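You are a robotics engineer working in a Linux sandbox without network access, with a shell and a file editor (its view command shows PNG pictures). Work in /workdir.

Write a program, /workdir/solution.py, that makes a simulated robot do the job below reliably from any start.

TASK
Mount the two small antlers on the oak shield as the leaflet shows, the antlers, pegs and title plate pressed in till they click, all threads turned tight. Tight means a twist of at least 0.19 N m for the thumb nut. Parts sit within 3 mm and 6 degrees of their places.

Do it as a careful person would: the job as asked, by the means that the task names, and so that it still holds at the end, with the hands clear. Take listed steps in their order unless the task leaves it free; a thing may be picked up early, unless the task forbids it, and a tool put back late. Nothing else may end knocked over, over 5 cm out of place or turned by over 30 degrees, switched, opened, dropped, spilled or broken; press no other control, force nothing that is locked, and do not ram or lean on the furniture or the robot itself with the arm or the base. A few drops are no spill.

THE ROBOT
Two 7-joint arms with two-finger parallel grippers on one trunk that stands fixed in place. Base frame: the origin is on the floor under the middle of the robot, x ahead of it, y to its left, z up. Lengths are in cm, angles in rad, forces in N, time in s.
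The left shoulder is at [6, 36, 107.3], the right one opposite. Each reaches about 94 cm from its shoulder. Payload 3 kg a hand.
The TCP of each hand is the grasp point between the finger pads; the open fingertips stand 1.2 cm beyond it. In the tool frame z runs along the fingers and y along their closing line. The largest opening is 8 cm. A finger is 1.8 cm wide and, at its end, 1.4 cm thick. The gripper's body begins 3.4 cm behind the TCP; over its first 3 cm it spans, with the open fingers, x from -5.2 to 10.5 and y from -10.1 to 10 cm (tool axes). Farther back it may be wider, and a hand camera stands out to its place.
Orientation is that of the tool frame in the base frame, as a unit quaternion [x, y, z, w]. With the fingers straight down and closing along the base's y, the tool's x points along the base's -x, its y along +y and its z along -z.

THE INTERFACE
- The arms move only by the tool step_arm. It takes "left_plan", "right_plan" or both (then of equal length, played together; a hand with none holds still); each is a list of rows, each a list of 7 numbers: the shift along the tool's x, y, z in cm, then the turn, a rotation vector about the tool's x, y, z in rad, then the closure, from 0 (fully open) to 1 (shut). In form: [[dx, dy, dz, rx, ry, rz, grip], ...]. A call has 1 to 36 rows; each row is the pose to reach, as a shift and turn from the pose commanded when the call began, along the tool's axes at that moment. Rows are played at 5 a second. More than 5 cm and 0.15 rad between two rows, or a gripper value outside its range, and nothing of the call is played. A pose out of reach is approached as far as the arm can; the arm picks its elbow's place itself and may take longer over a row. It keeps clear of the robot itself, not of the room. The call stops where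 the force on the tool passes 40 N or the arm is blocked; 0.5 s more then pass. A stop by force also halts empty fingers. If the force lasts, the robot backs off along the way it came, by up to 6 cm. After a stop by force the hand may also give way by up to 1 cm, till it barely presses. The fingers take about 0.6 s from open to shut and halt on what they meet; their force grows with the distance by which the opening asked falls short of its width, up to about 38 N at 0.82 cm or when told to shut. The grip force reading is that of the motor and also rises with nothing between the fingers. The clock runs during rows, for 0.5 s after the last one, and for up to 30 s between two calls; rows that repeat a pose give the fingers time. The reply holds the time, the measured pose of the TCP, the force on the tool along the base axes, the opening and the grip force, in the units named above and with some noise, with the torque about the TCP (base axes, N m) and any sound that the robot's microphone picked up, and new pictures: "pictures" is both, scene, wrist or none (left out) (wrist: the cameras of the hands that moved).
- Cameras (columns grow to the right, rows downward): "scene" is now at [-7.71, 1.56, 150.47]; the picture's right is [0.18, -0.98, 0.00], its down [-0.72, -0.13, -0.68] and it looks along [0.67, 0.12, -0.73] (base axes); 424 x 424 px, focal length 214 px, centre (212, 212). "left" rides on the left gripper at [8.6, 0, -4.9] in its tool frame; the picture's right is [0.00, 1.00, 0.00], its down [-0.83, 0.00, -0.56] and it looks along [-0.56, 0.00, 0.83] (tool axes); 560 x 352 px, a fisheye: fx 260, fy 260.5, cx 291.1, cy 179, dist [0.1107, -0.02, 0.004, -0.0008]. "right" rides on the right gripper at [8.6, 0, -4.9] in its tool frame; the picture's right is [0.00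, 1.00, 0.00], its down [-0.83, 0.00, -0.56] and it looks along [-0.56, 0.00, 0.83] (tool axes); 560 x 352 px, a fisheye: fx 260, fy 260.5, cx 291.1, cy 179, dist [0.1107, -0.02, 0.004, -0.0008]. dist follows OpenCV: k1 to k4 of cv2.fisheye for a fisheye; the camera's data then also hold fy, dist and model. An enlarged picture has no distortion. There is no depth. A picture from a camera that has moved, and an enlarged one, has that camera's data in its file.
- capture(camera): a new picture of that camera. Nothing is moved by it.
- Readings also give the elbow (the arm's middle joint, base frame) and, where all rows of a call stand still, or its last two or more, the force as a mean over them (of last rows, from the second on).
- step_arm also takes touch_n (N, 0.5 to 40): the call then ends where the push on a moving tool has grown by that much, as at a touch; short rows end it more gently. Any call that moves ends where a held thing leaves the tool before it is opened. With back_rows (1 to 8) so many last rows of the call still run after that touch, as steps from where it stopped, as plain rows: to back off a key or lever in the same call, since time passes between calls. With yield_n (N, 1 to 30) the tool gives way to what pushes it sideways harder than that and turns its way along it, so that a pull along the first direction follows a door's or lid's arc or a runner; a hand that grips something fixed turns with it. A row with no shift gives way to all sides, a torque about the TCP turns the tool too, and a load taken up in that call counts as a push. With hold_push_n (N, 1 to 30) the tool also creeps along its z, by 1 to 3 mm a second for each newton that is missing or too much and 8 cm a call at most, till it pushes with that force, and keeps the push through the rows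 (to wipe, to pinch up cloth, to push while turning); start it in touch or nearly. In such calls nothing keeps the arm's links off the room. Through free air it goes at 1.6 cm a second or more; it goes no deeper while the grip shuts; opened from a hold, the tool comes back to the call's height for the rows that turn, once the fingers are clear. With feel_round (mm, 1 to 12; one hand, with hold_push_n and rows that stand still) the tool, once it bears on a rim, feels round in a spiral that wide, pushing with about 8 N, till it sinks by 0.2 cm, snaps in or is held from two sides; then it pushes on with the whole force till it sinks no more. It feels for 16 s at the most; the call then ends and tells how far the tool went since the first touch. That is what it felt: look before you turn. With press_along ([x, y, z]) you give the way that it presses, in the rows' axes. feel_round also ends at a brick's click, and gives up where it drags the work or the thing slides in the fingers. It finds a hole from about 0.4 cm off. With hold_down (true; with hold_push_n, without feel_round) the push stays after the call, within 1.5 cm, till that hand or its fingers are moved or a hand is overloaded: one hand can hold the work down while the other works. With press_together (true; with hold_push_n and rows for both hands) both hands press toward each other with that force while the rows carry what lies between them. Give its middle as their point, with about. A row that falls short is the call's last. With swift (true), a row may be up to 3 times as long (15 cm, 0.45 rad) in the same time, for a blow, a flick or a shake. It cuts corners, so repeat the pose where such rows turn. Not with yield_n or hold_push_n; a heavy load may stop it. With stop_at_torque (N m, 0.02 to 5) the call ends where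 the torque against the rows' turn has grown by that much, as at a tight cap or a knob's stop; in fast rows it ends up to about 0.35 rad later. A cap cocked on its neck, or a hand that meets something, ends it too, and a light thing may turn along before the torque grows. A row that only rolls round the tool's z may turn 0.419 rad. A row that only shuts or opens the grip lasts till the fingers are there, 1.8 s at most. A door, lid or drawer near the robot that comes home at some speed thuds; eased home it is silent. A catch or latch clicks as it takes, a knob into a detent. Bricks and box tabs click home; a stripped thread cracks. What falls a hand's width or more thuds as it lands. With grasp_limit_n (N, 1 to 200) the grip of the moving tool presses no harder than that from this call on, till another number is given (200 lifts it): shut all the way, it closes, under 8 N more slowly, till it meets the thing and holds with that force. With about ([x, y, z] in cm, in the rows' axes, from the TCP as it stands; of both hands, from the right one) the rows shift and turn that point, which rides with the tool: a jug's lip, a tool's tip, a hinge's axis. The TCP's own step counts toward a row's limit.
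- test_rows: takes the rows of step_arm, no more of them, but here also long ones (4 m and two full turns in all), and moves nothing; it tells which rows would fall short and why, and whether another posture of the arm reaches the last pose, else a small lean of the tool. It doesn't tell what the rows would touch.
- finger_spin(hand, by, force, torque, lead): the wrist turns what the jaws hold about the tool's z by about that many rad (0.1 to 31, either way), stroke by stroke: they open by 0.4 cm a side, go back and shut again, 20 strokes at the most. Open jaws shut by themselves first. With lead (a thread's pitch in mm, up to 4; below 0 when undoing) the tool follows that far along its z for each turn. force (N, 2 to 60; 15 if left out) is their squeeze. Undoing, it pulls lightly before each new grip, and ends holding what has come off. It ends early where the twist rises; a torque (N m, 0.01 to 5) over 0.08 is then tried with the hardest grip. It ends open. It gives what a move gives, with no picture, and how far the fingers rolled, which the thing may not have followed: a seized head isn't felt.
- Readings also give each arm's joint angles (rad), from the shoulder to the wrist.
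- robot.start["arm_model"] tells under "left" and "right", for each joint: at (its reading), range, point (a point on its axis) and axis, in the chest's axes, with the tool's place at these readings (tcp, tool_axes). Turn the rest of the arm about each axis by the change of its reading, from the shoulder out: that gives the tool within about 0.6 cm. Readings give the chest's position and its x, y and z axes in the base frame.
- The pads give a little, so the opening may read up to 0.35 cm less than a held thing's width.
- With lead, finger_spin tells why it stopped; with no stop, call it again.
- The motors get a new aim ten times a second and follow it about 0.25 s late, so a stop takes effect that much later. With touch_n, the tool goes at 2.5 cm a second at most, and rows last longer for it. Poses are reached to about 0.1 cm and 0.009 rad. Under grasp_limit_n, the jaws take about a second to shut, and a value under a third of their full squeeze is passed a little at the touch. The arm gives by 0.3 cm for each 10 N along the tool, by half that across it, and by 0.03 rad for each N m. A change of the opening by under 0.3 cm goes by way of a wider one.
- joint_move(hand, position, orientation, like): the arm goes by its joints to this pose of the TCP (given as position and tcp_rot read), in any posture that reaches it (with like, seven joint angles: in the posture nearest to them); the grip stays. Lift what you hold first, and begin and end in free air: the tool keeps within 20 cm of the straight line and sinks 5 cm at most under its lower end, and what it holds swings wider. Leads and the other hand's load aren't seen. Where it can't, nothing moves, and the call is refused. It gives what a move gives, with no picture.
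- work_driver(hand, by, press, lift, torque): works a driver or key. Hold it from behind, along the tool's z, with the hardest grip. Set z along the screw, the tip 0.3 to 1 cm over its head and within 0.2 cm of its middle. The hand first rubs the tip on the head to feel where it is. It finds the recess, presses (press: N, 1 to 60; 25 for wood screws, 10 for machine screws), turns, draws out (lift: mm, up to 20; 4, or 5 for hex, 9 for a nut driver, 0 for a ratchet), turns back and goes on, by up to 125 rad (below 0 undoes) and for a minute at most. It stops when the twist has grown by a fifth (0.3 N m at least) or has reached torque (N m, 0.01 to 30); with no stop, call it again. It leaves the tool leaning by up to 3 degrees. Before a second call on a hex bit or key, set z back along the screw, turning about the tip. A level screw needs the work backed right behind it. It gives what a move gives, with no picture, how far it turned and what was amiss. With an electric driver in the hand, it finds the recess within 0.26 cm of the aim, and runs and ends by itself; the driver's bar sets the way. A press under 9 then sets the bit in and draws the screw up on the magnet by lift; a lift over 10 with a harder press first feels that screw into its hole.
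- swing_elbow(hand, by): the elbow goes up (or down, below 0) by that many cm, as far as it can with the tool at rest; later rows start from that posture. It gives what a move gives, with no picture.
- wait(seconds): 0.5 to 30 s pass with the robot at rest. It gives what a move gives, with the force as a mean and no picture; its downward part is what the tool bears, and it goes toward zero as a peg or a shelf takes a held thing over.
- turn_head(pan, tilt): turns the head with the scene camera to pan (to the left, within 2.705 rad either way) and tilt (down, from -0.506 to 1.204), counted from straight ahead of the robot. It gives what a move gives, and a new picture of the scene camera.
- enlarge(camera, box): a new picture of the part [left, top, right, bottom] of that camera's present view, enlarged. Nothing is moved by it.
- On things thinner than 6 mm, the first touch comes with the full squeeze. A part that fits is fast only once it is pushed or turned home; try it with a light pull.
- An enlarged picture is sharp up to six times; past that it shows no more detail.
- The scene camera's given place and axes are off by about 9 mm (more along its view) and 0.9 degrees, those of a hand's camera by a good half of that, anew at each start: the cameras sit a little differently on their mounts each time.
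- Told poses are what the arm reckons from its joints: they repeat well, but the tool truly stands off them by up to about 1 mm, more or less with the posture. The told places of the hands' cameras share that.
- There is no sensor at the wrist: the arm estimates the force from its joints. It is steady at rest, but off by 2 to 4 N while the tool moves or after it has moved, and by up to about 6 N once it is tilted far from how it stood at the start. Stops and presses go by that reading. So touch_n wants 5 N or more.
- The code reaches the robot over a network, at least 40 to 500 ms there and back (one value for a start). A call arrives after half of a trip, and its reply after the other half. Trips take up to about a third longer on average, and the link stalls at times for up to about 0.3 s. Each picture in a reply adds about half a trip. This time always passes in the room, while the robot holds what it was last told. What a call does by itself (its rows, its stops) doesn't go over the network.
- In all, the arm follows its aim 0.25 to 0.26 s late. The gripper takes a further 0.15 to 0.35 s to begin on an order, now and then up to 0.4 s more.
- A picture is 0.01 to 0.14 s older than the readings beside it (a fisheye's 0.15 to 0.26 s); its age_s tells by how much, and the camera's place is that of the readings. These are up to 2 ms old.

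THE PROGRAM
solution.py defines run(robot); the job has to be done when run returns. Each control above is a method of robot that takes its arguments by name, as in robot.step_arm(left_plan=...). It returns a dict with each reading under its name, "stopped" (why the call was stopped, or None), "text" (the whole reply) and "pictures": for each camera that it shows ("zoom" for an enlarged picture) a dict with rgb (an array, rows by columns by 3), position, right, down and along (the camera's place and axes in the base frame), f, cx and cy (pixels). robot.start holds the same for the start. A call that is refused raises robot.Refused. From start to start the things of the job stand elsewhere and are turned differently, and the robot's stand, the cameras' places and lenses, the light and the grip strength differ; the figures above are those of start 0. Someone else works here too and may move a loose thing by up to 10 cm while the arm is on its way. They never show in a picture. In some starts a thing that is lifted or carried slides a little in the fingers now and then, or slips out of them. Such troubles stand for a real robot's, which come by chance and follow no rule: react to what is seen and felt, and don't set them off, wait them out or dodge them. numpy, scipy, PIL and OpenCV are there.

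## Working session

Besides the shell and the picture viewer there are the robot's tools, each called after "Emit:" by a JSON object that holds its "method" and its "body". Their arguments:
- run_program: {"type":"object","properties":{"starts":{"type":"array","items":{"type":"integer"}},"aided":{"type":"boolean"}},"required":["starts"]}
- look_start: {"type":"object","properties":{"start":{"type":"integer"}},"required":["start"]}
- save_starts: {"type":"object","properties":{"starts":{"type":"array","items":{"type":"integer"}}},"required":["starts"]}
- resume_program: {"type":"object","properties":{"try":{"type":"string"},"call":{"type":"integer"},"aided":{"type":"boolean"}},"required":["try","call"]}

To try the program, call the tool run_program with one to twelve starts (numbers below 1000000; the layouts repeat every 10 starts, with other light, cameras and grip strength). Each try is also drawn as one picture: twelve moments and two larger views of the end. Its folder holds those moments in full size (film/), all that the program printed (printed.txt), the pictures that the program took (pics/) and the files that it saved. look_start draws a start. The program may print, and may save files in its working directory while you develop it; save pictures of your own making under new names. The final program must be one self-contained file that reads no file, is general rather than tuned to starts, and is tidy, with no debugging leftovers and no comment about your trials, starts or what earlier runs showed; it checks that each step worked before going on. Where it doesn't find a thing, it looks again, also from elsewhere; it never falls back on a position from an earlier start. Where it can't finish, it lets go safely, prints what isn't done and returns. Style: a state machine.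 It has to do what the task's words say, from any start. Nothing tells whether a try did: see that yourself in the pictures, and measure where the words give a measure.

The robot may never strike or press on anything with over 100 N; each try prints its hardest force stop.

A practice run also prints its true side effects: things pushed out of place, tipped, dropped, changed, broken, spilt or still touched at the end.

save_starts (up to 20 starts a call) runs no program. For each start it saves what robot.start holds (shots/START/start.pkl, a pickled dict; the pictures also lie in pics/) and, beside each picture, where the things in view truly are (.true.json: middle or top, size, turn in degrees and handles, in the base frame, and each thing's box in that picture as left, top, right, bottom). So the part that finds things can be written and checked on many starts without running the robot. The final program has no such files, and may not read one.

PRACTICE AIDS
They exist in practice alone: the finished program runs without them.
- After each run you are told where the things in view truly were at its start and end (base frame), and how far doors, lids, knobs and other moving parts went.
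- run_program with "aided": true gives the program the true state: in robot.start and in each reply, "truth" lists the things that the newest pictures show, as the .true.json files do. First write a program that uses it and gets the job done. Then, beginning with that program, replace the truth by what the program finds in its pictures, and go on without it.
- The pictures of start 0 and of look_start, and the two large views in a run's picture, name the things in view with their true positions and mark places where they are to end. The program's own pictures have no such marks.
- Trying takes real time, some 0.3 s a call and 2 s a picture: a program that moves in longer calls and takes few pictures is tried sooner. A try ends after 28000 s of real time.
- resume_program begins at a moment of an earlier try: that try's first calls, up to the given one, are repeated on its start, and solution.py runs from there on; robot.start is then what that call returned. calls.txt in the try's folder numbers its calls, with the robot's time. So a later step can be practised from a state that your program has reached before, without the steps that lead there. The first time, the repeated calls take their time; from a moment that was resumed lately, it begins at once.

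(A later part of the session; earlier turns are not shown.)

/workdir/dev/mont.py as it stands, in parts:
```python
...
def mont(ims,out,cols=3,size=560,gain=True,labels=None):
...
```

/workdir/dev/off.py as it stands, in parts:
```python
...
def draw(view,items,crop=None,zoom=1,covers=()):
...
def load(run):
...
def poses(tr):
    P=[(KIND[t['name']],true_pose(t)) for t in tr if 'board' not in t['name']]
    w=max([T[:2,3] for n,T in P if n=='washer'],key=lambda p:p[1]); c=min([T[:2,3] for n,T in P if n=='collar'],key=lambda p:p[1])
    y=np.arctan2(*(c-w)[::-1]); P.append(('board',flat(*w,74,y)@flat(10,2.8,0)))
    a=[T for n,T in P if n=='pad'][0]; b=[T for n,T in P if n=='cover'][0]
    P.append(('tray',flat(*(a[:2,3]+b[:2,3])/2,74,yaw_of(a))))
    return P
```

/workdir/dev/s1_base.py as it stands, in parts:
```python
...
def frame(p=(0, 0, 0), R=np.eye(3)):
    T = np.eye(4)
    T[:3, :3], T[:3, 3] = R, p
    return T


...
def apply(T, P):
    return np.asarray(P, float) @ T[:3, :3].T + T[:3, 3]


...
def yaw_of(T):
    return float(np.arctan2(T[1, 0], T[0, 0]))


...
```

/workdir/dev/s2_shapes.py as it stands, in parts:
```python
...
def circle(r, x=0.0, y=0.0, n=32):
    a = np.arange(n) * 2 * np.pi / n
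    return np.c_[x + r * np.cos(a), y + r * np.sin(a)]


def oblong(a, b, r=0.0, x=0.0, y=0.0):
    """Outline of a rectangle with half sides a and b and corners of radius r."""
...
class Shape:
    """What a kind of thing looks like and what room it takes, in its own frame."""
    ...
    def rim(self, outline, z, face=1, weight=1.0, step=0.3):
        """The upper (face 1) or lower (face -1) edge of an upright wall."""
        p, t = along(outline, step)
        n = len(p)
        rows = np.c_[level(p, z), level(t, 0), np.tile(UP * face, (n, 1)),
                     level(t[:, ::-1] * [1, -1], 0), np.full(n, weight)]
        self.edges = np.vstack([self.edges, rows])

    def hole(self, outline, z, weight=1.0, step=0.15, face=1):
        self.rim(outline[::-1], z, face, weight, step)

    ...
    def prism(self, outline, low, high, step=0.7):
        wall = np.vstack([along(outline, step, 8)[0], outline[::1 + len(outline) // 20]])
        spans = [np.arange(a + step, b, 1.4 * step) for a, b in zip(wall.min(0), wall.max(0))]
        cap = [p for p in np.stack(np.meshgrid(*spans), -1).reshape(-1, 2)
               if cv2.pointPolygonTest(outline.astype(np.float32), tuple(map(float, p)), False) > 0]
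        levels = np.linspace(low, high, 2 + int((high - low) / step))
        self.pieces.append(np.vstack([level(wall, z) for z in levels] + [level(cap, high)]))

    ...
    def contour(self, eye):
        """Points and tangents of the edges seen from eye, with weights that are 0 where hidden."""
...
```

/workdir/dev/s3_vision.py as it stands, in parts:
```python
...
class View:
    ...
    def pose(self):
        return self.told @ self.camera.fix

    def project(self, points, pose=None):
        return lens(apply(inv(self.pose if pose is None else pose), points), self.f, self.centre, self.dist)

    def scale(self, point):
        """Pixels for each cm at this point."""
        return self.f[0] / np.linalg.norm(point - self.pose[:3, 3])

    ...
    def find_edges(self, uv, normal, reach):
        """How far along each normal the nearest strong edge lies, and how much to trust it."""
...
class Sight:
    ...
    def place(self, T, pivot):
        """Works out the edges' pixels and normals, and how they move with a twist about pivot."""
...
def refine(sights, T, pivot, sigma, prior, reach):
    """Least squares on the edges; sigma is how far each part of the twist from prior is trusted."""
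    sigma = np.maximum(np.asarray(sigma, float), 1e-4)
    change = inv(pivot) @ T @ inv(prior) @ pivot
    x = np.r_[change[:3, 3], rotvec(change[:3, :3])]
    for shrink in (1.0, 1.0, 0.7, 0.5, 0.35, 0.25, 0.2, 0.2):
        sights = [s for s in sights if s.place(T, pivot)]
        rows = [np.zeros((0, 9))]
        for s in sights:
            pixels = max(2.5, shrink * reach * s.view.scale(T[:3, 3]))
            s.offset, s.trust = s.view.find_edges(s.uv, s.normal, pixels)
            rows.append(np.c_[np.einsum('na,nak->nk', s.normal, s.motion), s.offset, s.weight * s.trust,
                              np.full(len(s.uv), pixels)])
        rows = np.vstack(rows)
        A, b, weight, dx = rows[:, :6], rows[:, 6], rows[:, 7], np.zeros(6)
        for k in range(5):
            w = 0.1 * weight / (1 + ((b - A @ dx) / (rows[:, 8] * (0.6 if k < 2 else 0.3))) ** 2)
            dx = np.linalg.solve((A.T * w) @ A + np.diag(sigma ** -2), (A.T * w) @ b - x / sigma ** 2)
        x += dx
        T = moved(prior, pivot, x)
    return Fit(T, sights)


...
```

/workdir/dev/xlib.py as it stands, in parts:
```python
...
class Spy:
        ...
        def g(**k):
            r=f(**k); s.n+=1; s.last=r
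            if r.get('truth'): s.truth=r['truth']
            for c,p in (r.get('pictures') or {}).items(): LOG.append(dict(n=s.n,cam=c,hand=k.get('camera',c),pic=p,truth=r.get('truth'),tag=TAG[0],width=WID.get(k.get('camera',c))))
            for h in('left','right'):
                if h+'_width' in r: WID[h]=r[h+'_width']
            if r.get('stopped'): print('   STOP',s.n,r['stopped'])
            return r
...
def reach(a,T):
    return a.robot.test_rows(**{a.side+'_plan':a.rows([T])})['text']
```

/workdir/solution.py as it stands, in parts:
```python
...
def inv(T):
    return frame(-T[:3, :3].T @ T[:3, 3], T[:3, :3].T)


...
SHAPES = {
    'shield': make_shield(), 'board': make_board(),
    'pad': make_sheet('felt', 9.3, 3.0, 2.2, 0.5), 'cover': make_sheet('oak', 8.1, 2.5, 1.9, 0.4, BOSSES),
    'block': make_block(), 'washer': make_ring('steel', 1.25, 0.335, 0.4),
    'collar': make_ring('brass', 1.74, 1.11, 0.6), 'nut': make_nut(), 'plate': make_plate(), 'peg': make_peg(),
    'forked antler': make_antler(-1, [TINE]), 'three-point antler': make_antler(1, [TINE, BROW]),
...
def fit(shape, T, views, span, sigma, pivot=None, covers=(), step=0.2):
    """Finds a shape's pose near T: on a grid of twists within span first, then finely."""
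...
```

```bash
cd /workdir; cat dev/s4_arm.py dev/xlib.py dev/off.py dev/mk.sh dev/lm.py dev/m8.py dev/e10.py
```

```text
# ---------------------------------------------------------------- arms

def hand_pose(p, yaw, lean=(0.0, 0.0, 0.0)):
    """The tool pointing down with its camera behind it, seen along yaw, then turned by lean."""
    return frame(p, rot(*lean) @ rot(z=yaw) @ DOWN)


class Arm:
    """One arm with its gripper and camera."""

    def __init__(self, robot, side, reply):
        self.robot, self.side = robot, side
        self.sign = 1 if side == 'left' else -1
        self.shoulder = np.array(reply['chest position']) + [6.0, 36.0 * self.sign, 0.0]
        self.camera = Camera()
        self.grip, self.limit = 0.0, None
        self.lens = None
        self.read(reply)

    def read(self, reply):
        side = self.side
        if side + '_position' in reply:
            self.pose = frame(reply[side + '_position'], Rotation.from_quat(reply[side + '_tcp_rot']).as_matrix())
            self.width = reply[side + '_width']
            self.force = np.array(reply.get(side + '_mean force', reply[side + '_contact_force']), float)
        return reply

    def split(self, T):
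        """A pose's lean from straight down, and its roll from the middle of the wrist's range."""
        lean = swing(-UP, T[:3, 2])
        x, y = T[:2, 3] - self.shoulder[:2]
        return rotvec(lean), wrap(yaw_of(lean.T @ T[:3, :3] @ DOWN) - np.arctan2(y, x) + self.sign * np.pi / 4)

    def between(self, A, B, pace):
        """Poses on the way from A to B that keep the wrist within its range."""
        (lean_a, roll_a), (lean_b, roll_b) = self.split(A), self.split(B)
        if gap(A, B)[1] < 0.4:
            roll_b = roll_a + wrap(roll_b - roll_a)
        n = int(max(gap(A, B)[0] / pace, gap(A, B)[1] / 0.14)) + 1
        while True:
            way = [A]
            for t in np.arange(1, n + 1) / n:
                p = A[:3, 3] + t * (B[:3, 3] - A[:3, 3])
                x, y = p[:2] - self.shoulder[:2]
                yaw = roll_a + t * (roll_b - roll_a) + np.arctan2(y, x) - self.sign * np.pi / 4
                way.append(hand_pose(p, yaw, lean_a + t * (lean_b - lean_a)))
            if max(gap(a, b)[1] for a, b in zip(way, way[1:])) < 0.14:
                return way[1:]
            n += 1 + n // 8

    def rows(self, way):
        steps = [inv(self.pose) @ T for T in way]
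        return [[*map(float, S[:3, 3]), *map(float, rotvec(S[:3, :3])), float(self.grip)] for S in steps]

    def play(self, rows, **options):
        return self.read(self.robot.step_arm(**{self.side + '_plan': rows}, **options))

    def go(self, *poses, pace=4.5, rest=0, **options):
        """Moves through the poses, by pace cm a row, and stays for rest rows."""
        way = [self.pose]
        for T in poses:
            way += self.between(way[-1], T, pace)
        way = way[1:] + way[-1:] * rest
        while True:
            n = 1
            while n < min(36, len(way)) and gap(self.pose, way[n])[1] < 2.4:
                n += 1
            now, way = way[:n], way[n:]
            reply = self.play(self.rows(now), **options)
            if reply['stopped'] or not way:
                return reply

    def settle(self, T):
        """Moves to a pose nearby and takes out what the arm falls short."""
        reply = self.go(T, pace=2.0, rest=1)
        shift, turn = gap(self.pose, T)
        if not reply['stopped'] and (shift > 0.025 or turn > 0.004):
            reply = self.go(T, rest=1)
        return reply

    def jaws(self, width, force=200.0):
        self.grip = float(np.clip(1 - width / 8.0, 0, 1))
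        return self.play([[0.0] * 6 + [self.grip]] * 2, grasp_limit_n=force)

    def look(self):
        self.lens = View(self.robot.capture(camera=self.side)['pictures'][self.side], self.camera, self.width)
        return self.lens

    def zoom(self, point, radius):
        """An enlarged picture of what lies within radius of the point."""
        wide = self.lens or self.look()
        own = apply(inv(self.pose @ MOUNT @ self.camera.fix), point)
        f, size = wide.f, wide.size
        half = float(np.clip(1.1 * f[0] * np.arctan2(radius, np.linalg.norm(own)), 47, size[1] / 2 - 1))
        middle = np.clip(lens(own, f, wide.centre, wide.dist), half, size - half)
        box = [int(v) for v in np.r_[middle - half, middle + half]]
        return View(self.robot.enlarge(camera=self.side, box=box)['pictures']['zoom'], self.camera, self.width)

# ---- experiment helpers
import pickle
np.set_printoptions(precision=2,suppress=True,linewidth=170)
LOG=[]
class Spy:
    def __init__(s,r): s.r=r; s.start=r.start; s.Refused=r.Refused; s.n=0; s.truth=r.start.get('truth'); s.last=None
    def __getattr__(s,name):
        f=getattr(s.r,name)
        def g(**k):
            r=f(**k); s.n+=1; s.last=r
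            if r.get('truth'): s.truth=r['truth']
            for c,p in (r.get('pictures') or {}).items(): LOG.append(dict(n=s.n,cam=c,hand=k.get('camera',c),pic=p,truth=r.get('truth'),tag=TAG[0],width=WID.get(k.get('camera',c))))
            for h in('left','right'):
                if h+'_width' in r: WID[h]=r[h+'_width']
            if r.get('stopped'): print('   STOP',s.n,r['stopped'])
            return r
        return g
TAG=['']; WID={}
def say(tag,a,r=None,full=False):
    TAG[0]=tag
    r=r or a.robot.last
    extra=[l for l in r['text'].split('\n') if not l.startswith(('left_','right_','chest','head','time','left joints','right joints','taken'))]
    print(a.robot.n,tag,'t',r.get('time'),a.pose[:3,3],'w',a.width,'gf',r.get(a.side+'_gripper_force'),'F',a.force,'T',r.get(a.side+'_ft_torque'),' | '.join(extra)[:600])
def tr(R,name,near=None):
    c=[t for t in R.truth if name in t['name']]
    if near is not None: c.sort(key=lambda t:np.linalg.norm(np.array(t['centre'][:2])-np.array(near)[:2]))
    return c[0] if c else None
def show(R,*names):
    for t in R.truth:
        if any(t['name'].endswith(n) for n in names): print('     truth',t['name'],t['centre'],t['yaw'],t['tilt'],t['foot_top_z'])
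def save(): pickle.dump(LOG,open('log.pkl','wb'))
def best_yaw(a,p,yaw,period=np.pi):
    c=[yaw+k*period for k in range(int(round(2*np.pi/period)))]
    return min(c,key=lambda y:abs(a.split(hand_pose(p,y))[1]))

def run(robot):
    R=Spy(robot); r=R.wait(seconds=0.5); L=Arm(R,'left',r); Q=Arm(R,'right',r)
    try: body(R,L,Q)
    finally: save()
def leaned(a,p,lean,far):
    h=np.arctan2(p[1]-a.shoulder[1],p[0]-a.shoulder[0])
    return hand_pose(p,h+(np.pi if far else 0),lean*np.array([np.sin(h),-np.cos(h),0]))
def reach(a,T):
    return a.robot.test_rows(**{a.side+'_plan':a.rows([T])})['text']
"""offline helpers"""
import sys,pickle,glob,os
sys.path.insert(0,'/workdir/dev')
import numpy as np
np.set_printoptions(precision=3,suppress=True,linewidth=170)
for f in sorted(glob.glob('/workdir/dev/s[1-8]*_*.py')): exec(compile(open(f).read(),f,'exec'))
from mont import mont
def bright(im): 
    im=im.astype(np.float32); return (255*np.clip(im/np.percentile(im,99.7),0,1)**0.75).astype(np.uint8)
def draw(view,items,crop=None,zoom=1,covers=()):
    im=bright(view.rgb); im=cv2.resize(im,None,fx=zoom,fy=zoom,interpolation=cv2.INTER_CUBIC); U=[]
    for shape,T in items:
        sg=Sight(view,shape,T,covers); sg.place(T,T); uv,n=sg.uv,sg.normal; U.append(uv)
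        if not len(uv): continue
        off,tr=view.find_edges(uv,n,2.5)
        for u,o,t in zip(uv,off,tr): cv2.circle(im,tuple(int(a) for a in np.round(((u+.5)*zoom-.5)*4)),3,(0,255,255) if t>.5 and abs(o)<1.5 else (255,0,0),-1,cv2.LINE_AA,2)
    if crop and sum(map(len,U)):
        U=np.vstack(U)*zoom; c=(U.min(0)+U.max(0))/2; h=(U.max(0)-U.min(0)).max()*0.6
        im=im[max(0,int(c[1]-h)):int(c[1]+h),max(0,int(c[0]-h)):int(c[0]+h)]
    return im

KIND={'oak shield':'shield','backing pad':'pad','walnut block':'block','leather cover':'cover','thick washer':'washer','brass collar':'collar','thumb nut':'nut','title plate':'plate','hanging peg':'peg','drilled parts board':'board','forked antler':'forked antler','three-point antler':'three-point antler'}
def true_pose(t):
    k=KIND[t['name']]; y=np.radians(t['yaw']); c=t['centre']
    if k=='shield': return flat(c[0],c[1],74,y)@flat(0,-.77,0)
    if 'antler' in k:
        if t['tilt']>20:
            return flat(c[0]-(4.475 if k[0]=='f' else 4.45),c[1]+(6.35 if k[0]=='f' else -6.32),74,y)@SHAPES[k].rests[0]
        return None
    return flat(c[0],c[1],c[2]-t['size'][2]/2 if k!='board' else 74,y)
def load(run):
    log=pickle.load(open(f'/workdir/runs/{run}/log.pkl','rb')); cams={'left':Camera(),'right':Camera()}
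    V=[]; truth={}
    for e in log:
        if e['hand'] not in cams: continue
        v=View(e['pic'],cams[e['hand']],e.get('width') or 8.0); v.hand=e['hand']; v.tag=e['tag']; v.truth=e.get('truth'); V.append(v)
        for t in e.get('truth') or []:
            if t['name'] in KIND: truth[(t['name'],round(t['centre'][0]),round(t['centre'][1]))]=t
    return V,cams,list(truth.values())
def poses(tr):
    P=[(KIND[t['name']],true_pose(t)) for t in tr if 'board' not in t['name']]
    w=max([T[:2,3] for n,T in P if n=='washer'],key=lambda p:p[1]); c=min([T[:2,3] for n,T in P if n=='collar'],key=lambda p:p[1])
    y=np.arctan2(*(c-w)[::-1]); P.append(('board',flat(*w,74,y)@flat(10,2.8,0)))
    a=[T for n,T in P if n=='pad'][0]; b=[T for n,T in P if n=='cover'][0]
    P.append(('tray',flat(*(a[:2,3]+b[:2,3])/2,74,yaw_of(a))))
    return P
#!/bin/bash
# mk.sh exp : experiment build
cd /workdir; cat $(ls dev/s[1-4]*_*.py | LC_ALL=C sort) dev/xlib.py dev/$1.py > solution.py; python3 -c "import ast;ast.parse(open('solution.py').read())"
import sys,pickle; sys.path.insert(0,'/workdir/dev')
from mont import mont
log=pickle.load(open(sys.argv[1]+'/log.pkl','rb'))
idx=[int(a) for a in sys.argv[4:]] or range(len(log))
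mont([log[i]['pic']['rgb'] for i in idx],'pics/a.png',int(sys.argv[2]),int(sys.argv[3]),labels=[f"{i} n{log[i]['n']} {log[i]['tag']}" for i in idx])
from off import *
import time
def docal(V,cam,hand,shape,T,covers=()):
    vs=[v for v in V if v.hand==hand and v.tag!='start']
    for span in([1.5,1.5,1.2,0,0,.05],[0]*6):
        F=[fit(shape,T,[v],span,[1,1,1,.02,.02,.05],covers=covers,step=.3) for v in vs]
        F=[f for f in F if f.seen>.5 and f.match>.4]
        T=calibrate(cam,[f.sights[0] for f in F],T)
    return T,F
if __name__=='__main__':
  out={}
  for s in range(10,20):
    V,cams,tr=load(f'013_start{s}'); P=poses(tr); out[s]={}
    for hand,k in(('left','shield'),('right','board')):
        t=time.time(); T0=[T for n,T in P if n==k][0]
        T,F=docal(V,cams[hand],hand,SHAPES[k],T0,[(SHAPES[n],Q) for n,Q in P if n in('washer','collar','plate')])
        x=cams[hand].fix; out[s][hand]=x; out[s][k]=T
        e=np.array([(f.pose[:3,3]-T[:3,3]) for f in F])
        print(s,hand,x[:3,3].round(2),np.degrees(rotvec(x[:3,:3])).round(2),'dT',(inv(T0)@T)[:2,3].round(2),round(np.degrees(yaw_of(inv(T0)@T)),1),'n',len(F),'match',round(np.mean([f.match for f in F]),2),'rms',np.sqrt((e**2).mean(0)).round(3),round(time.time()-t,1))
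  pickle.dump(out,open('dev/cal13.pkl','wb'))
def eye(a,point,dist,yaw,lean):
    R=rot(z=yaw)@rot(y=lean)@DOWN
    C=frame(R=R)@MOUNT
    return frame(np.array(point,float)-dist*C[:3,2]-C[:3,3],R)
def body(R,L,Q):
    sh=tr(R,'shield'); c=np.array([*sh['centre'][:2],76]); w=[t for t in R.truth if 'three' in t['name']][0]; dy=w['centre'][1]+15.3
    LOG.append(dict(n=0,tag='start',cam='left',hand='left',pic=R.start['pictures']['left'],truth=R.truth,width=8.0))
    LOG.append(dict(n=0,tag='start',cam='right',hand='right',pic=R.start['pictures']['right'],truth=R.truth,width=8.0))
    def shot(a,T,tag):
        r=a.go(T,rest=2); say(tag,a); a.look()
    Q.go(hand_pose([42,-36,103],0))
    for y in (55,35,15): shot(L,eye(L,[75,y,74],34,-np.pi,0.5),'survey')
    shot(L,eye(L,c,20,-np.pi,0.3),'cal')
    shot(L,eye(L,c,20,-np.pi/2,0.0),'cal')
    shot(L,eye(L,c,20,0,0.0),'cal')
    shot(L,eye(L,c,20,np.pi/2,0.0),'cal')
    L.go(hand_pose([42,36,103],0))
    for y in (5,-17): shot(Q,eye(Q,[75,y,74],34,np.pi,0.5),'survey')
    b=[66,-12.5+dy,75.5]
    shot(Q,eye(Q,b,20,np.pi,0.3),'cal')
    shot(Q,eye(Q,b,20,np.pi/2,0.0),'cal')
    shot(Q,eye(Q,b,20,0,0.0),'cal')
```

```bash
cd /workdir; cat dev/mont.py tab.py; python3 tab.py 0; python3 dev/lm.py runs/013_start13 4 480; ls start0/pics; cat runs/013_start13/calls.txt | head -40
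```

```text
import sys,pickle,numpy as np,cv2
def mont(ims,out,cols=3,size=560,gain=True,labels=None):
    L=[]
    for i,im in enumerate(ims):
        im=im.astype(np.float32)
        if gain: im=255*(np.clip(im/np.percentile(im,99.7),0,1))**0.8
        im=im.astype(np.uint8)
        sc=size/max(im.shape[:2]); im=cv2.resize(im,None,fx=sc,fy=sc,interpolation=cv2.INTER_CUBIC if sc>1 else cv2.INTER_AREA)
        c=np.zeros((size,size,3),np.uint8); c[:im.shape[0],:im.shape[1]]=im[:size,:size]
        if labels: cv2.putText(c,str(labels[i]),(4,16),0,0.55,(255,255,0),1)
        L.append(c)
    while len(L)%cols: L.append(np.zeros_like(L[0]))
    M=np.vstack([np.hstack(L[i:i+cols]) for i in range(0,len(L),cols)])
    cv2.imwrite(out,M[:,:,::-1])
if __name__=='__main__':
    log=pickle.load(open(sys.argv[1]+'/log.pkl','rb'))
    idx=[int(a) for a in sys.argv[5:]] or range(len(log))
    mont([log[i]['pic']['rgb'] for i in idx],sys.argv[2],int(sys.argv[3]),int(sys.argv[4]),labels=[f"{i} {log[i]['tag']}" for i in idx])
import json,pickle,sys
for s in sys.argv[1:]:
    T={}
    for c in ['scene','left','right']:
        for t in json.load(open(f'shots/{s}/pics/000_{c}.true.json'))['things']:
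            T[(t['name'],tuple(t['centre']))]=t
    d=pickle.load(open(f'shots/{s}/start.pkl','rb'))
    print('==',s,d['left_position'],d['right_position'],d['head pan, tilt'],d['chest position'])
    for k,t in T.items(): print('  ',t['name'],t['centre'],t['size'],t['yaw'],t['tilt'],t['foot_top_z'],{a:b for a,b in t.items() if a not in('name','centre','size','yaw','tilt','foot_top_z','box')})
== 0 [52.35, 31.22, 104.32] [48.26, -5.04, 99.9] [0.178, 0.822] [0.01, -0.0, 107.31]
   oak shield [70.1, 26.6, 77.5] [23.0, 25.0, 7.0] 88.0 0 [74.0, 81.0] {}
   backing pad [61.8, 58.7, 75.8] [18.6, 6.0, 0.5] -95.0 0 [75.6, 76.1] {}
   walnut block [78.9, 53.0, 75.7] [16.2, 5.0, 3.5] -88.0 0 [74.0, 77.5] {}
   leather cover [70.7, 57.9, 75.8] [16.2, 5.0, 0.4] -95.0 0 [75.6, 76.0] {}
   thick washer [64.1, 8.4, 76.5] [2.5, 2.5, 0.4] -179.0 0 [76.3, 76.7] {}
   thick washer [64.2, 2.6, 76.5] [2.5, 2.5, 0.4] -179.0 0 [76.3, 76.7] {}
   brass collar [64.3, -4.1, 76.6] [3.5, 3.5, 0.6] -179.0 0 [76.3, 76.9] {}
   brass collar [64.4, -10.9, 76.6] [3.5, 3.5, 0.6] -179.0 0 [76.3, 76.9] {}
   thumb nut [86.4, 33.6, 74.8] [2.5, 2.4, 1.6] 99.0 0 [74.0, 75.6] {}
   thumb nut [89.4, 14.2, 74.8] [2.5, 2.4, 1.6] -11.0 0 [74.0, 75.6] {}
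   forked antler [91.3, 53.3, 74.9] [9.5, 15.4, 10.6] -172.0 47 [64.7, 85.1] {}
   three-point antler [87.3, -5.3, 74.8] [9.5, 15.3, 10.6] -8.0 47 [64.7, 85.0] {}
   title plate [58.5, -7.2, 74.8] [7.2, 2.4, 1.7] -83.0 0 [74.0, 75.7] {}
   hanging peg [79.0, 8.7, 76.9] [2.4, 2.4, 5.8] -63.0 0 [74.0, 79.8] {}
   hanging peg [56.9, 9.5, 76.9] [2.4, 2.4, 5.8] -14.0 0 [74.0, 79.8] {}
   hanging peg [76.8, -10.3, 76.9] [2.4, 2.4, 5.8] -6.0 0 [74.0, 79.8] {}
000_left.json
000_left.png
000_right.json
000_right.png
000_scene.json
000_scene.png
1 1.1 s wait
2 3.3 s step_arm
3 7.9 s step_arm
4 10.4 s step_arm
5 10.5 s capture
6 12.6 s step_arm
7 12.7 s capture
8 14.8 s step_arm
9 14.9 s capture
10 17.0 s step_arm
11 17.1 s capture
12 20.7 s step_arm
13 20.8 s capture
14 24.3 s step_arm
15 24.4 s capture
16 27.9 s step_arm
17 28.0 s capture
18 31.2 s step_arm
19 36.2 s step_arm
20 38.9 s step_arm
21 39.0 s capture
22 41.1 s step_arm
23 41.2 s capture
24 43.3 s step_arm
25 43.4 s capture
26 46.9 s step_arm
27 47.1 s capture
28 50.6 s step_arm
29 50.7 s capture
```

View /workdir/pics/a.png

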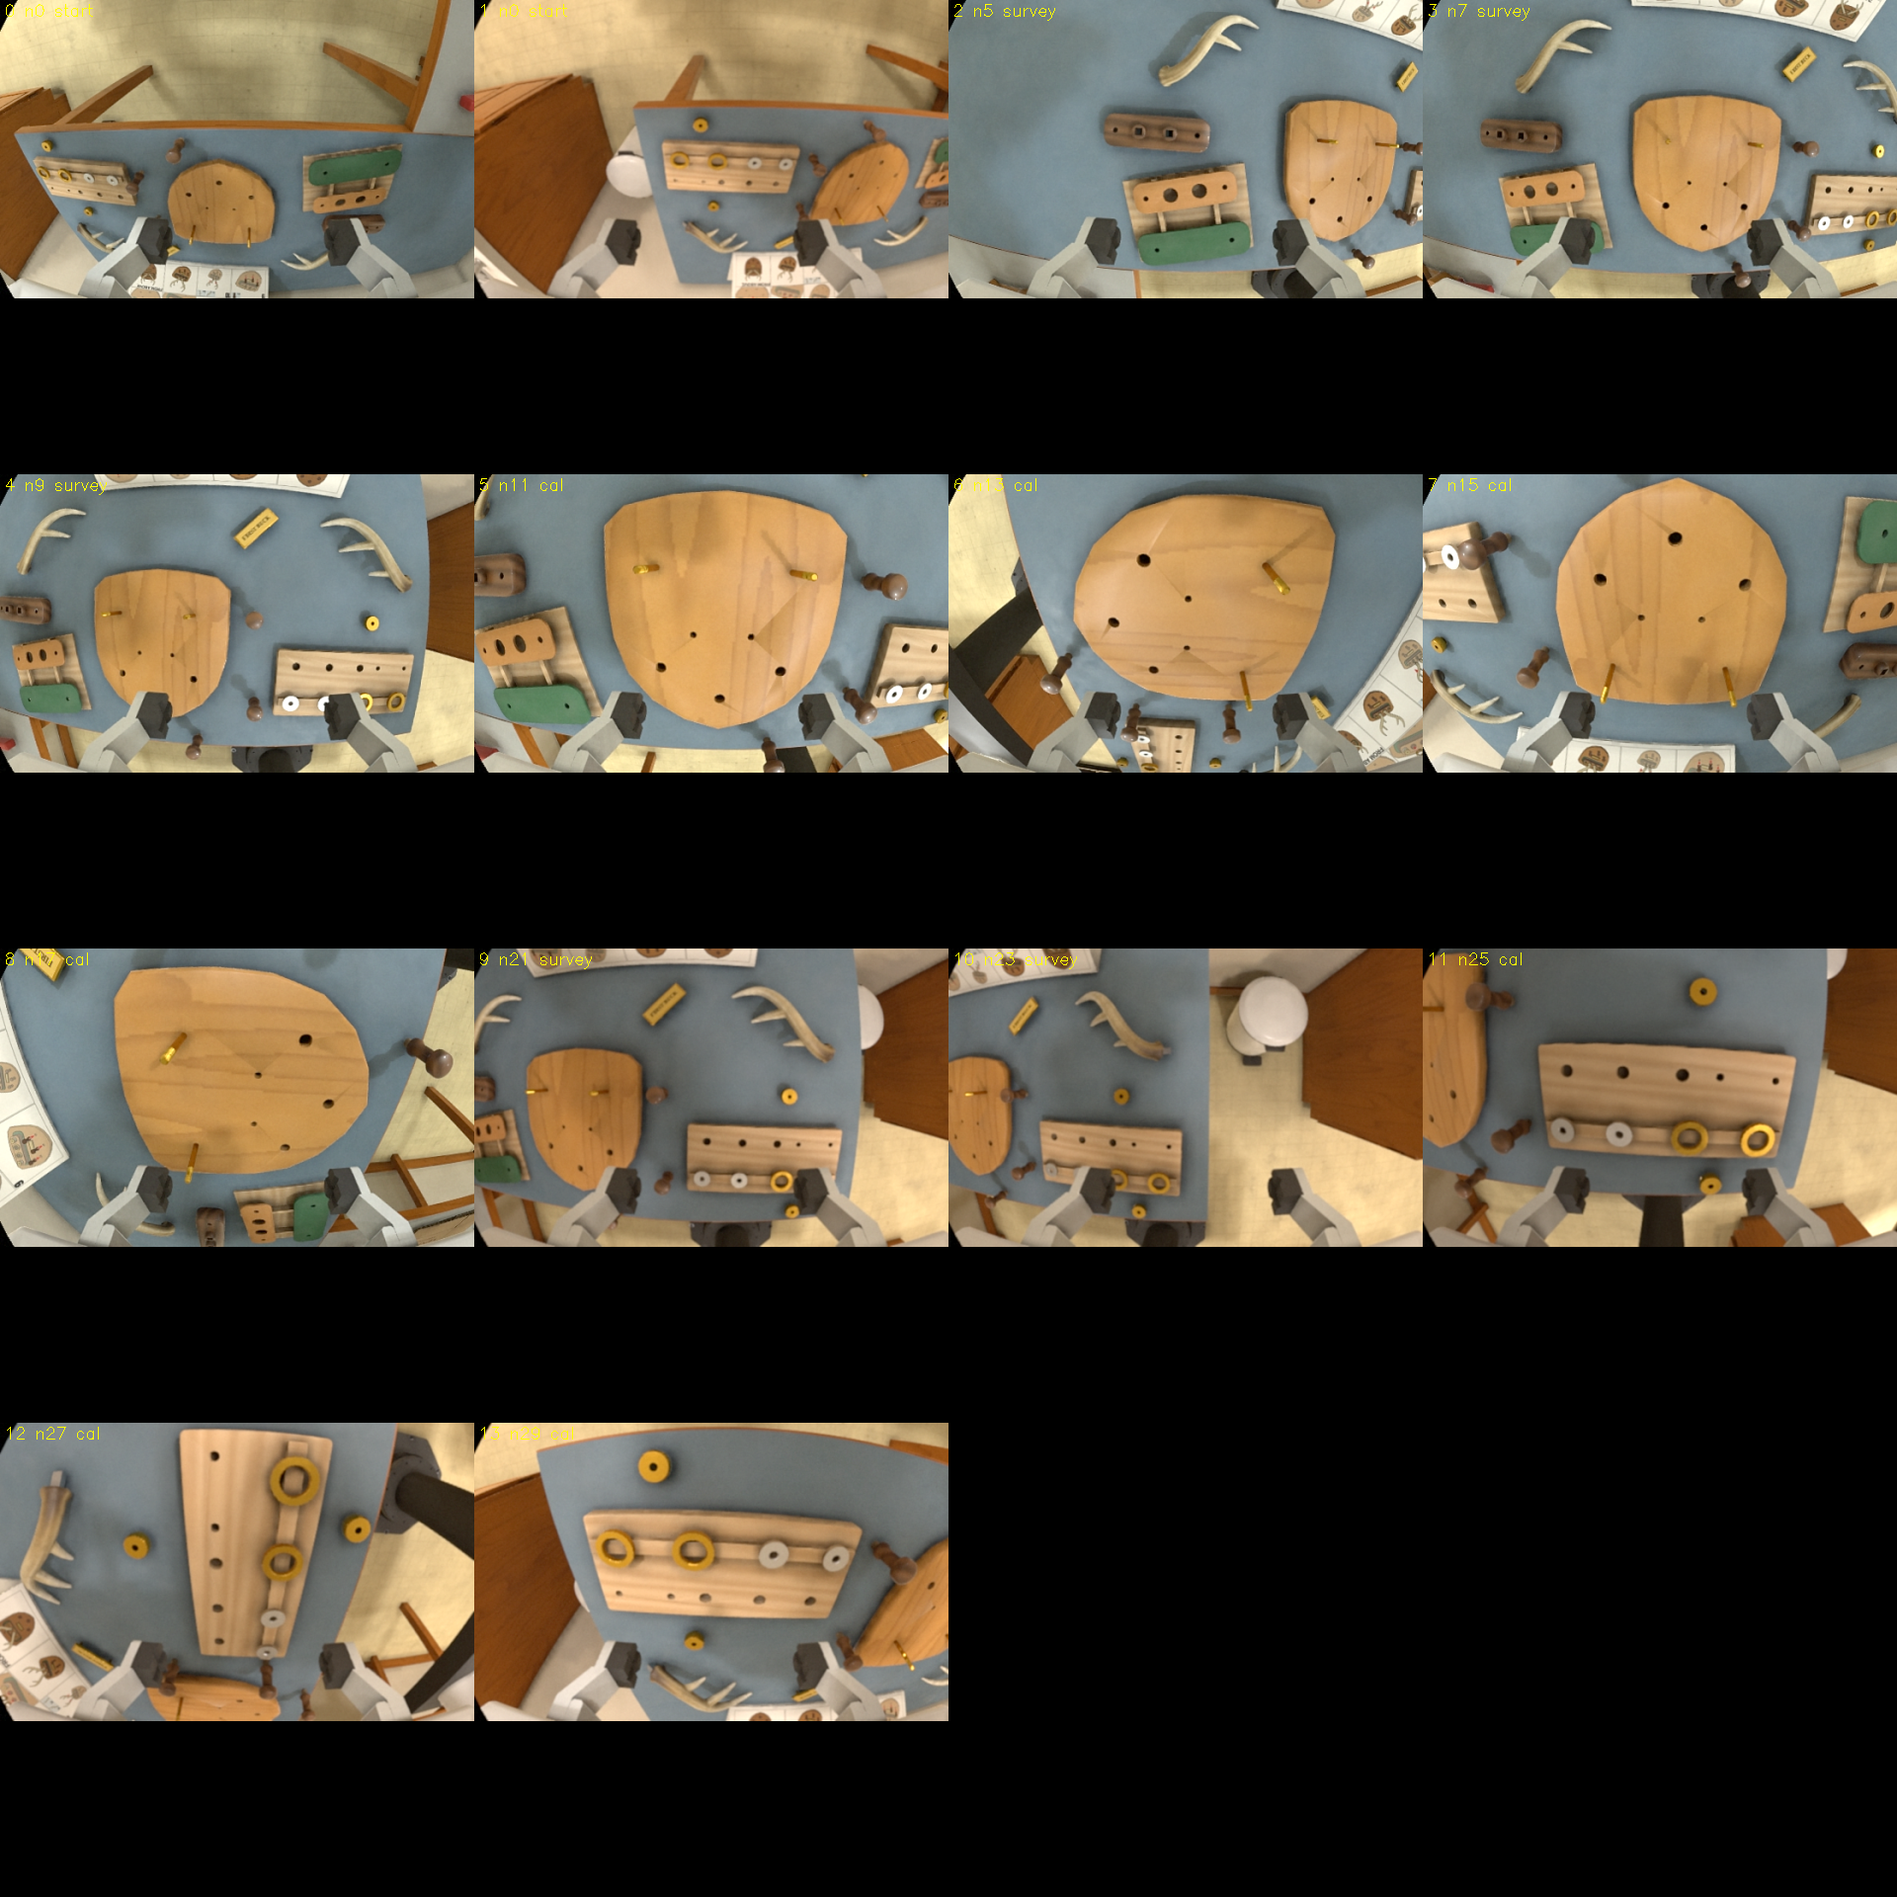

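```bash
cd /workdir/dev; cat > pr.py <<'EOF'
"""parameter refinement of a shape on the 013 dataset"""
from off import *
from scipy.spatial import cKDTree
import time
CAL=pickle.load(open('/workdir/dev/cal13.pkl','rb'))
def data(starts=range(10,20)):
    D={}
    for s in starts:
        V,cams,tr=load(f'013_start{s}'); P=poses(tr)
        for h in cams: cams[h].fix=CAL[s][h]
        P=[(n,CAL[s].get(n,T)) for n,T in P]
        D[s]=(V,cams,P)
    return D
def edges_only(make,p):
    old=Shape.prism; Shape.prism=lambda *a,**k:None
    try: return make(p)
    finally: Shape.prism=old
def prefine(make,p0,inst,free=(0,1,5),iters=4,reach=(.5,.3,.2,.15),prior=0.5,span=(1,1,0,0,0,.05)):
    """inst: list of [T,views,covers]"""
    p=np.array(p0,float); sig=np.full(6,1e-4); 
    for k in free: sig[k]=1 if k<3 else .1
    for it in range(iters):
        shape=make(p); obs=[]
        for I in inst:
            f=fit(shape,I[0],I[1],span if it==0 else [0]*6,sig,covers=I[2],step=.25); I[0]=f.pose; I[3:]=[f]
            for s in f.sights:
                s.place(f.pose,frame(apply(f.pose,shape.middle)))
                off,tr=s.view.find_edges(s.uv,s.normal,max(2,reach[it]*s.view.scale(f.pose[:3,3])))
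                obs.append((id(I),s.view,f.pose,s.uv,s.normal,off,tr*s.weight,np.einsum('na,nak->nk',s.normal,s.motion)[:,list(free)],s.keep))
        print('match',np.mean([I[3].match for I in inst]).round(3))
        J=[[] for o in obs]
        for k in range(len(p)):
            for h in (0.004,-0.004,0.001,-0.001):
                q=p.copy(); q[k]+=h; sh=edges_only(make,q)
                if len(sh.edges)==len(shape.edges) and len(sh.rings)==len(shape.rings): break
            for j,o in enumerate(obs):
                own=sh.contour(apply(inv(o[2]),o[1].pose[:3,3]))[0][o[8]]
                J[j].append(((o[1].project(apply(o[2],own))-o[3])*o[4]).sum(1)/h)
        ids=list(dict.fromkeys(o[0] for o in obs)); nf=len(free); N=len(p)+nf*len(ids)
        A=[];
        for j,o in enumerate(obs):
            a=np.zeros((len(o[3]),N),np.float32); a[:,:len(p)]=np.array(J[j]).T; k=len(p)+nf*ids.index(o[0]); a[:,k:k+nf]=o[7]; A.append(a)
        A=np.vstack(A); b=np.concatenate([o[5] for o in obs]); w0=np.concatenate([o[6] for o in obs]); dx=np.zeros(N)
        lam=np.r_[np.ones(len(p))/np.asarray(prior)**2,np.tile(sig[list(free)]**-2.,len(ids))]
        for k in range(8):
            w=.1*w0/(1+((b-A@dx)/(2 if k<3 else .8))**2)
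            H=(A.T*w.astype(np.float32))@A+np.diag(lam); g=(A.T*w)@b; g[:len(p)]+=lam[:len(p)]*(np.array(p0)-p)
            dx=np.linalg.solve(H,g)
        p+=dx[:len(p)]; print(it,p.round(2))
    print('sd',np.sqrt(np.diag(np.linalg.inv(H)))[:len(p)].round(3))
    return p
def instances(D,kind,hands=('left','right'),far=45):
    out=[]
    for s,(V,cams,P) in D.items():
        for n,T in P:
            if n==kind:
                vs=[v for v in V if v.hand in hands and np.linalg.norm(v.pose[:3,3]-T[:3,3])<far]
                out.append([T,vs,[(SHAPES[m],Q) for m,Q in P if Q is not T and m not in('board','tray','shield')]])
    return out
def sheet(shape,inst,n=12,out='/workdir/pics/a.png',size=320,cols=4,each=2):
    ims=[]
    for I in inst:
        for s in sorted(I[3].sights,key=lambda s:-s.share*s.view.scale(I[0][:3,3]))[:each]: ims.append(draw(s.view,[(shape,I[0])],True,4,I[2]))
    mont(ims[:n],out,cols,size,gain=False)
EOF
cat > p1.py <<'EOF'
from pr import *
D=data(range(10,16))
def board(p):
    s = Shape('pine')
    outline = oblong(p[0], p[1], 0.4)
    s.rim(outline, p[2], step=0.4)
    for x, r in ((p[3], p[9]), (p[4], p[9]), (p[5], p[9]), (p[6], p[10]), (p[7], p[10])):
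        s.hole(circle(r, x, p[8]), p[2])
    s.rim(oblong(p[11],p[12],0,p[13],p[14]),p[15],1,.5,.4)
    s.prism(outline, 0, 1.5)
    return s
I=instances(D,'board',('left',),50)
p=prefine(board,[12.5,5.5,1.5,-9.3,-3.8,1.7,5.2,10.8,3.1,.57,.34,12,.6,0,-2.7,2.3],I)
for (s,(V,c,P)),i in zip(D.items(),I): print(s,[apply(inv(i[0]),T[:3,3]).round(2) for n,T in P if n in('washer','collar')], i[0][:2,3].round(1),np.degrees(yaw_of(i[0])).round(1))
I2=instances(D,'board',('right',),50)
p2=prefine(board,p,I2)
sheet(board(p2),I2,6,size=600,cols=3,each=1)
EOF
time python3 p1.py
```

```text
match 0.941
0 [12.46  5.49  1.64 -9.47 -3.96  1.52  5.02 10.62  2.97  0.56  0.32 11.91  0.67 -0.03 -2.8   2.33]
match 0.988
1 [12.46  5.49  1.64 -9.46 -3.96  1.52  5.02 10.62  2.97  0.57  0.32 11.92  0.67 -0.01 -2.8   2.32]
match 0.987
2 [12.46  5.49  1.64 -9.46 -3.96  1.52  5.03 10.62  2.97  0.57  0.32 11.93  0.67  0.   -2.8   2.32]
match 0.987
3 [12.46  5.49  1.64 -9.46 -3.96  1.52  5.03 10.62  2.97  0.57  0.32 11.92  0.66 -0.01 -2.8   2.32]
sd [0.036 0.013 0.021 0.046 0.05  0.063 0.082 0.097 0.021 0.013 0.037 0.186 0.029 0.196 0.039 0.067]
10 [array([-9.92, -2.86,  2.3 ]), array([-4.12, -2.84,  2.3 ]), array([ 2.58, -2.83,  2.3 ]), array([ 9.38, -2.82,  2.3 ])] [67.1 -1.5] -89.2
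11 [array([-9.99, -2.77,  2.3 ]), array([-4.19, -2.76,  2.3 ]), array([ 2.51, -2.75,  2.3 ]), array([ 9.31, -2.73,  2.3 ])] [ 65.8 -12.5] -90.1
12 [array([-9.94, -2.73,  2.3 ]), array([-4.14, -2.78,  2.3 ]), array([ 2.56, -2.74,  2.3 ]), array([ 9.36, -2.69,  2.3 ])] [65.5 -4.5] -89.5
13 [array([-9.8 , -2.74,  2.3 ]), array([-3.99, -2.66,  2.3 ]), array([ 2.71, -2.65,  2.3 ]), array([ 9.43, -2.73,  2.3 ])] [65.5 -2. ] -92.7
14 [array([-9.96, -2.85,  2.3 ]), array([-4.16, -2.84,  2.3 ]), array([ 2.54, -2.92,  2.3 ]), array([ 9.34, -2.9 ,  2.3 ])] [66.2 -6.8] -91.0
15 [array([-10.08,  -2.72,   2.3 ]), array([-4.26, -2.75,  2.3 ]), array([ 2.46, -2.74,  2.3 ]), array([ 9.28, -2.73,  2.3 ])] [ 64.9 -11.1] -85.8
match 0.95
0 [12.51  5.51  1.49 -9.53 -4.    1.51  5.02 10.63  2.99  0.58  0.33 12.02  0.68 -0.   -2.81  2.2 ]
match 0.978
1 [12.51  5.51  1.49 -9.53 -4.01  1.51  5.02 10.63  2.99  0.58  0.33 12.02  0.68 -0.   -2.81  2.2 ]
match 0.978
2 [12.51  5.51  1.49 -9.53 -4.01  1.51  5.02 10.63  2.99  0.58  0.33 12.02  0.68 -0.   -2.81  2.2 ]
match 0.978
3 [12.51  5.51  1.49 -9.53 -4.01  1.51  5.02 10.63  2.99  0.58  0.33 12.02  0.68 -0.   -2.81  2.2 ]
sd [0.011 0.006 0.01  0.023 0.021 0.019 0.022 0.023 0.01  0.007 0.01  0.042 0.011 0.042 0.013 0.025]
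real	0m7.081s
user	0m7.482s
sys	0m0.595s
```

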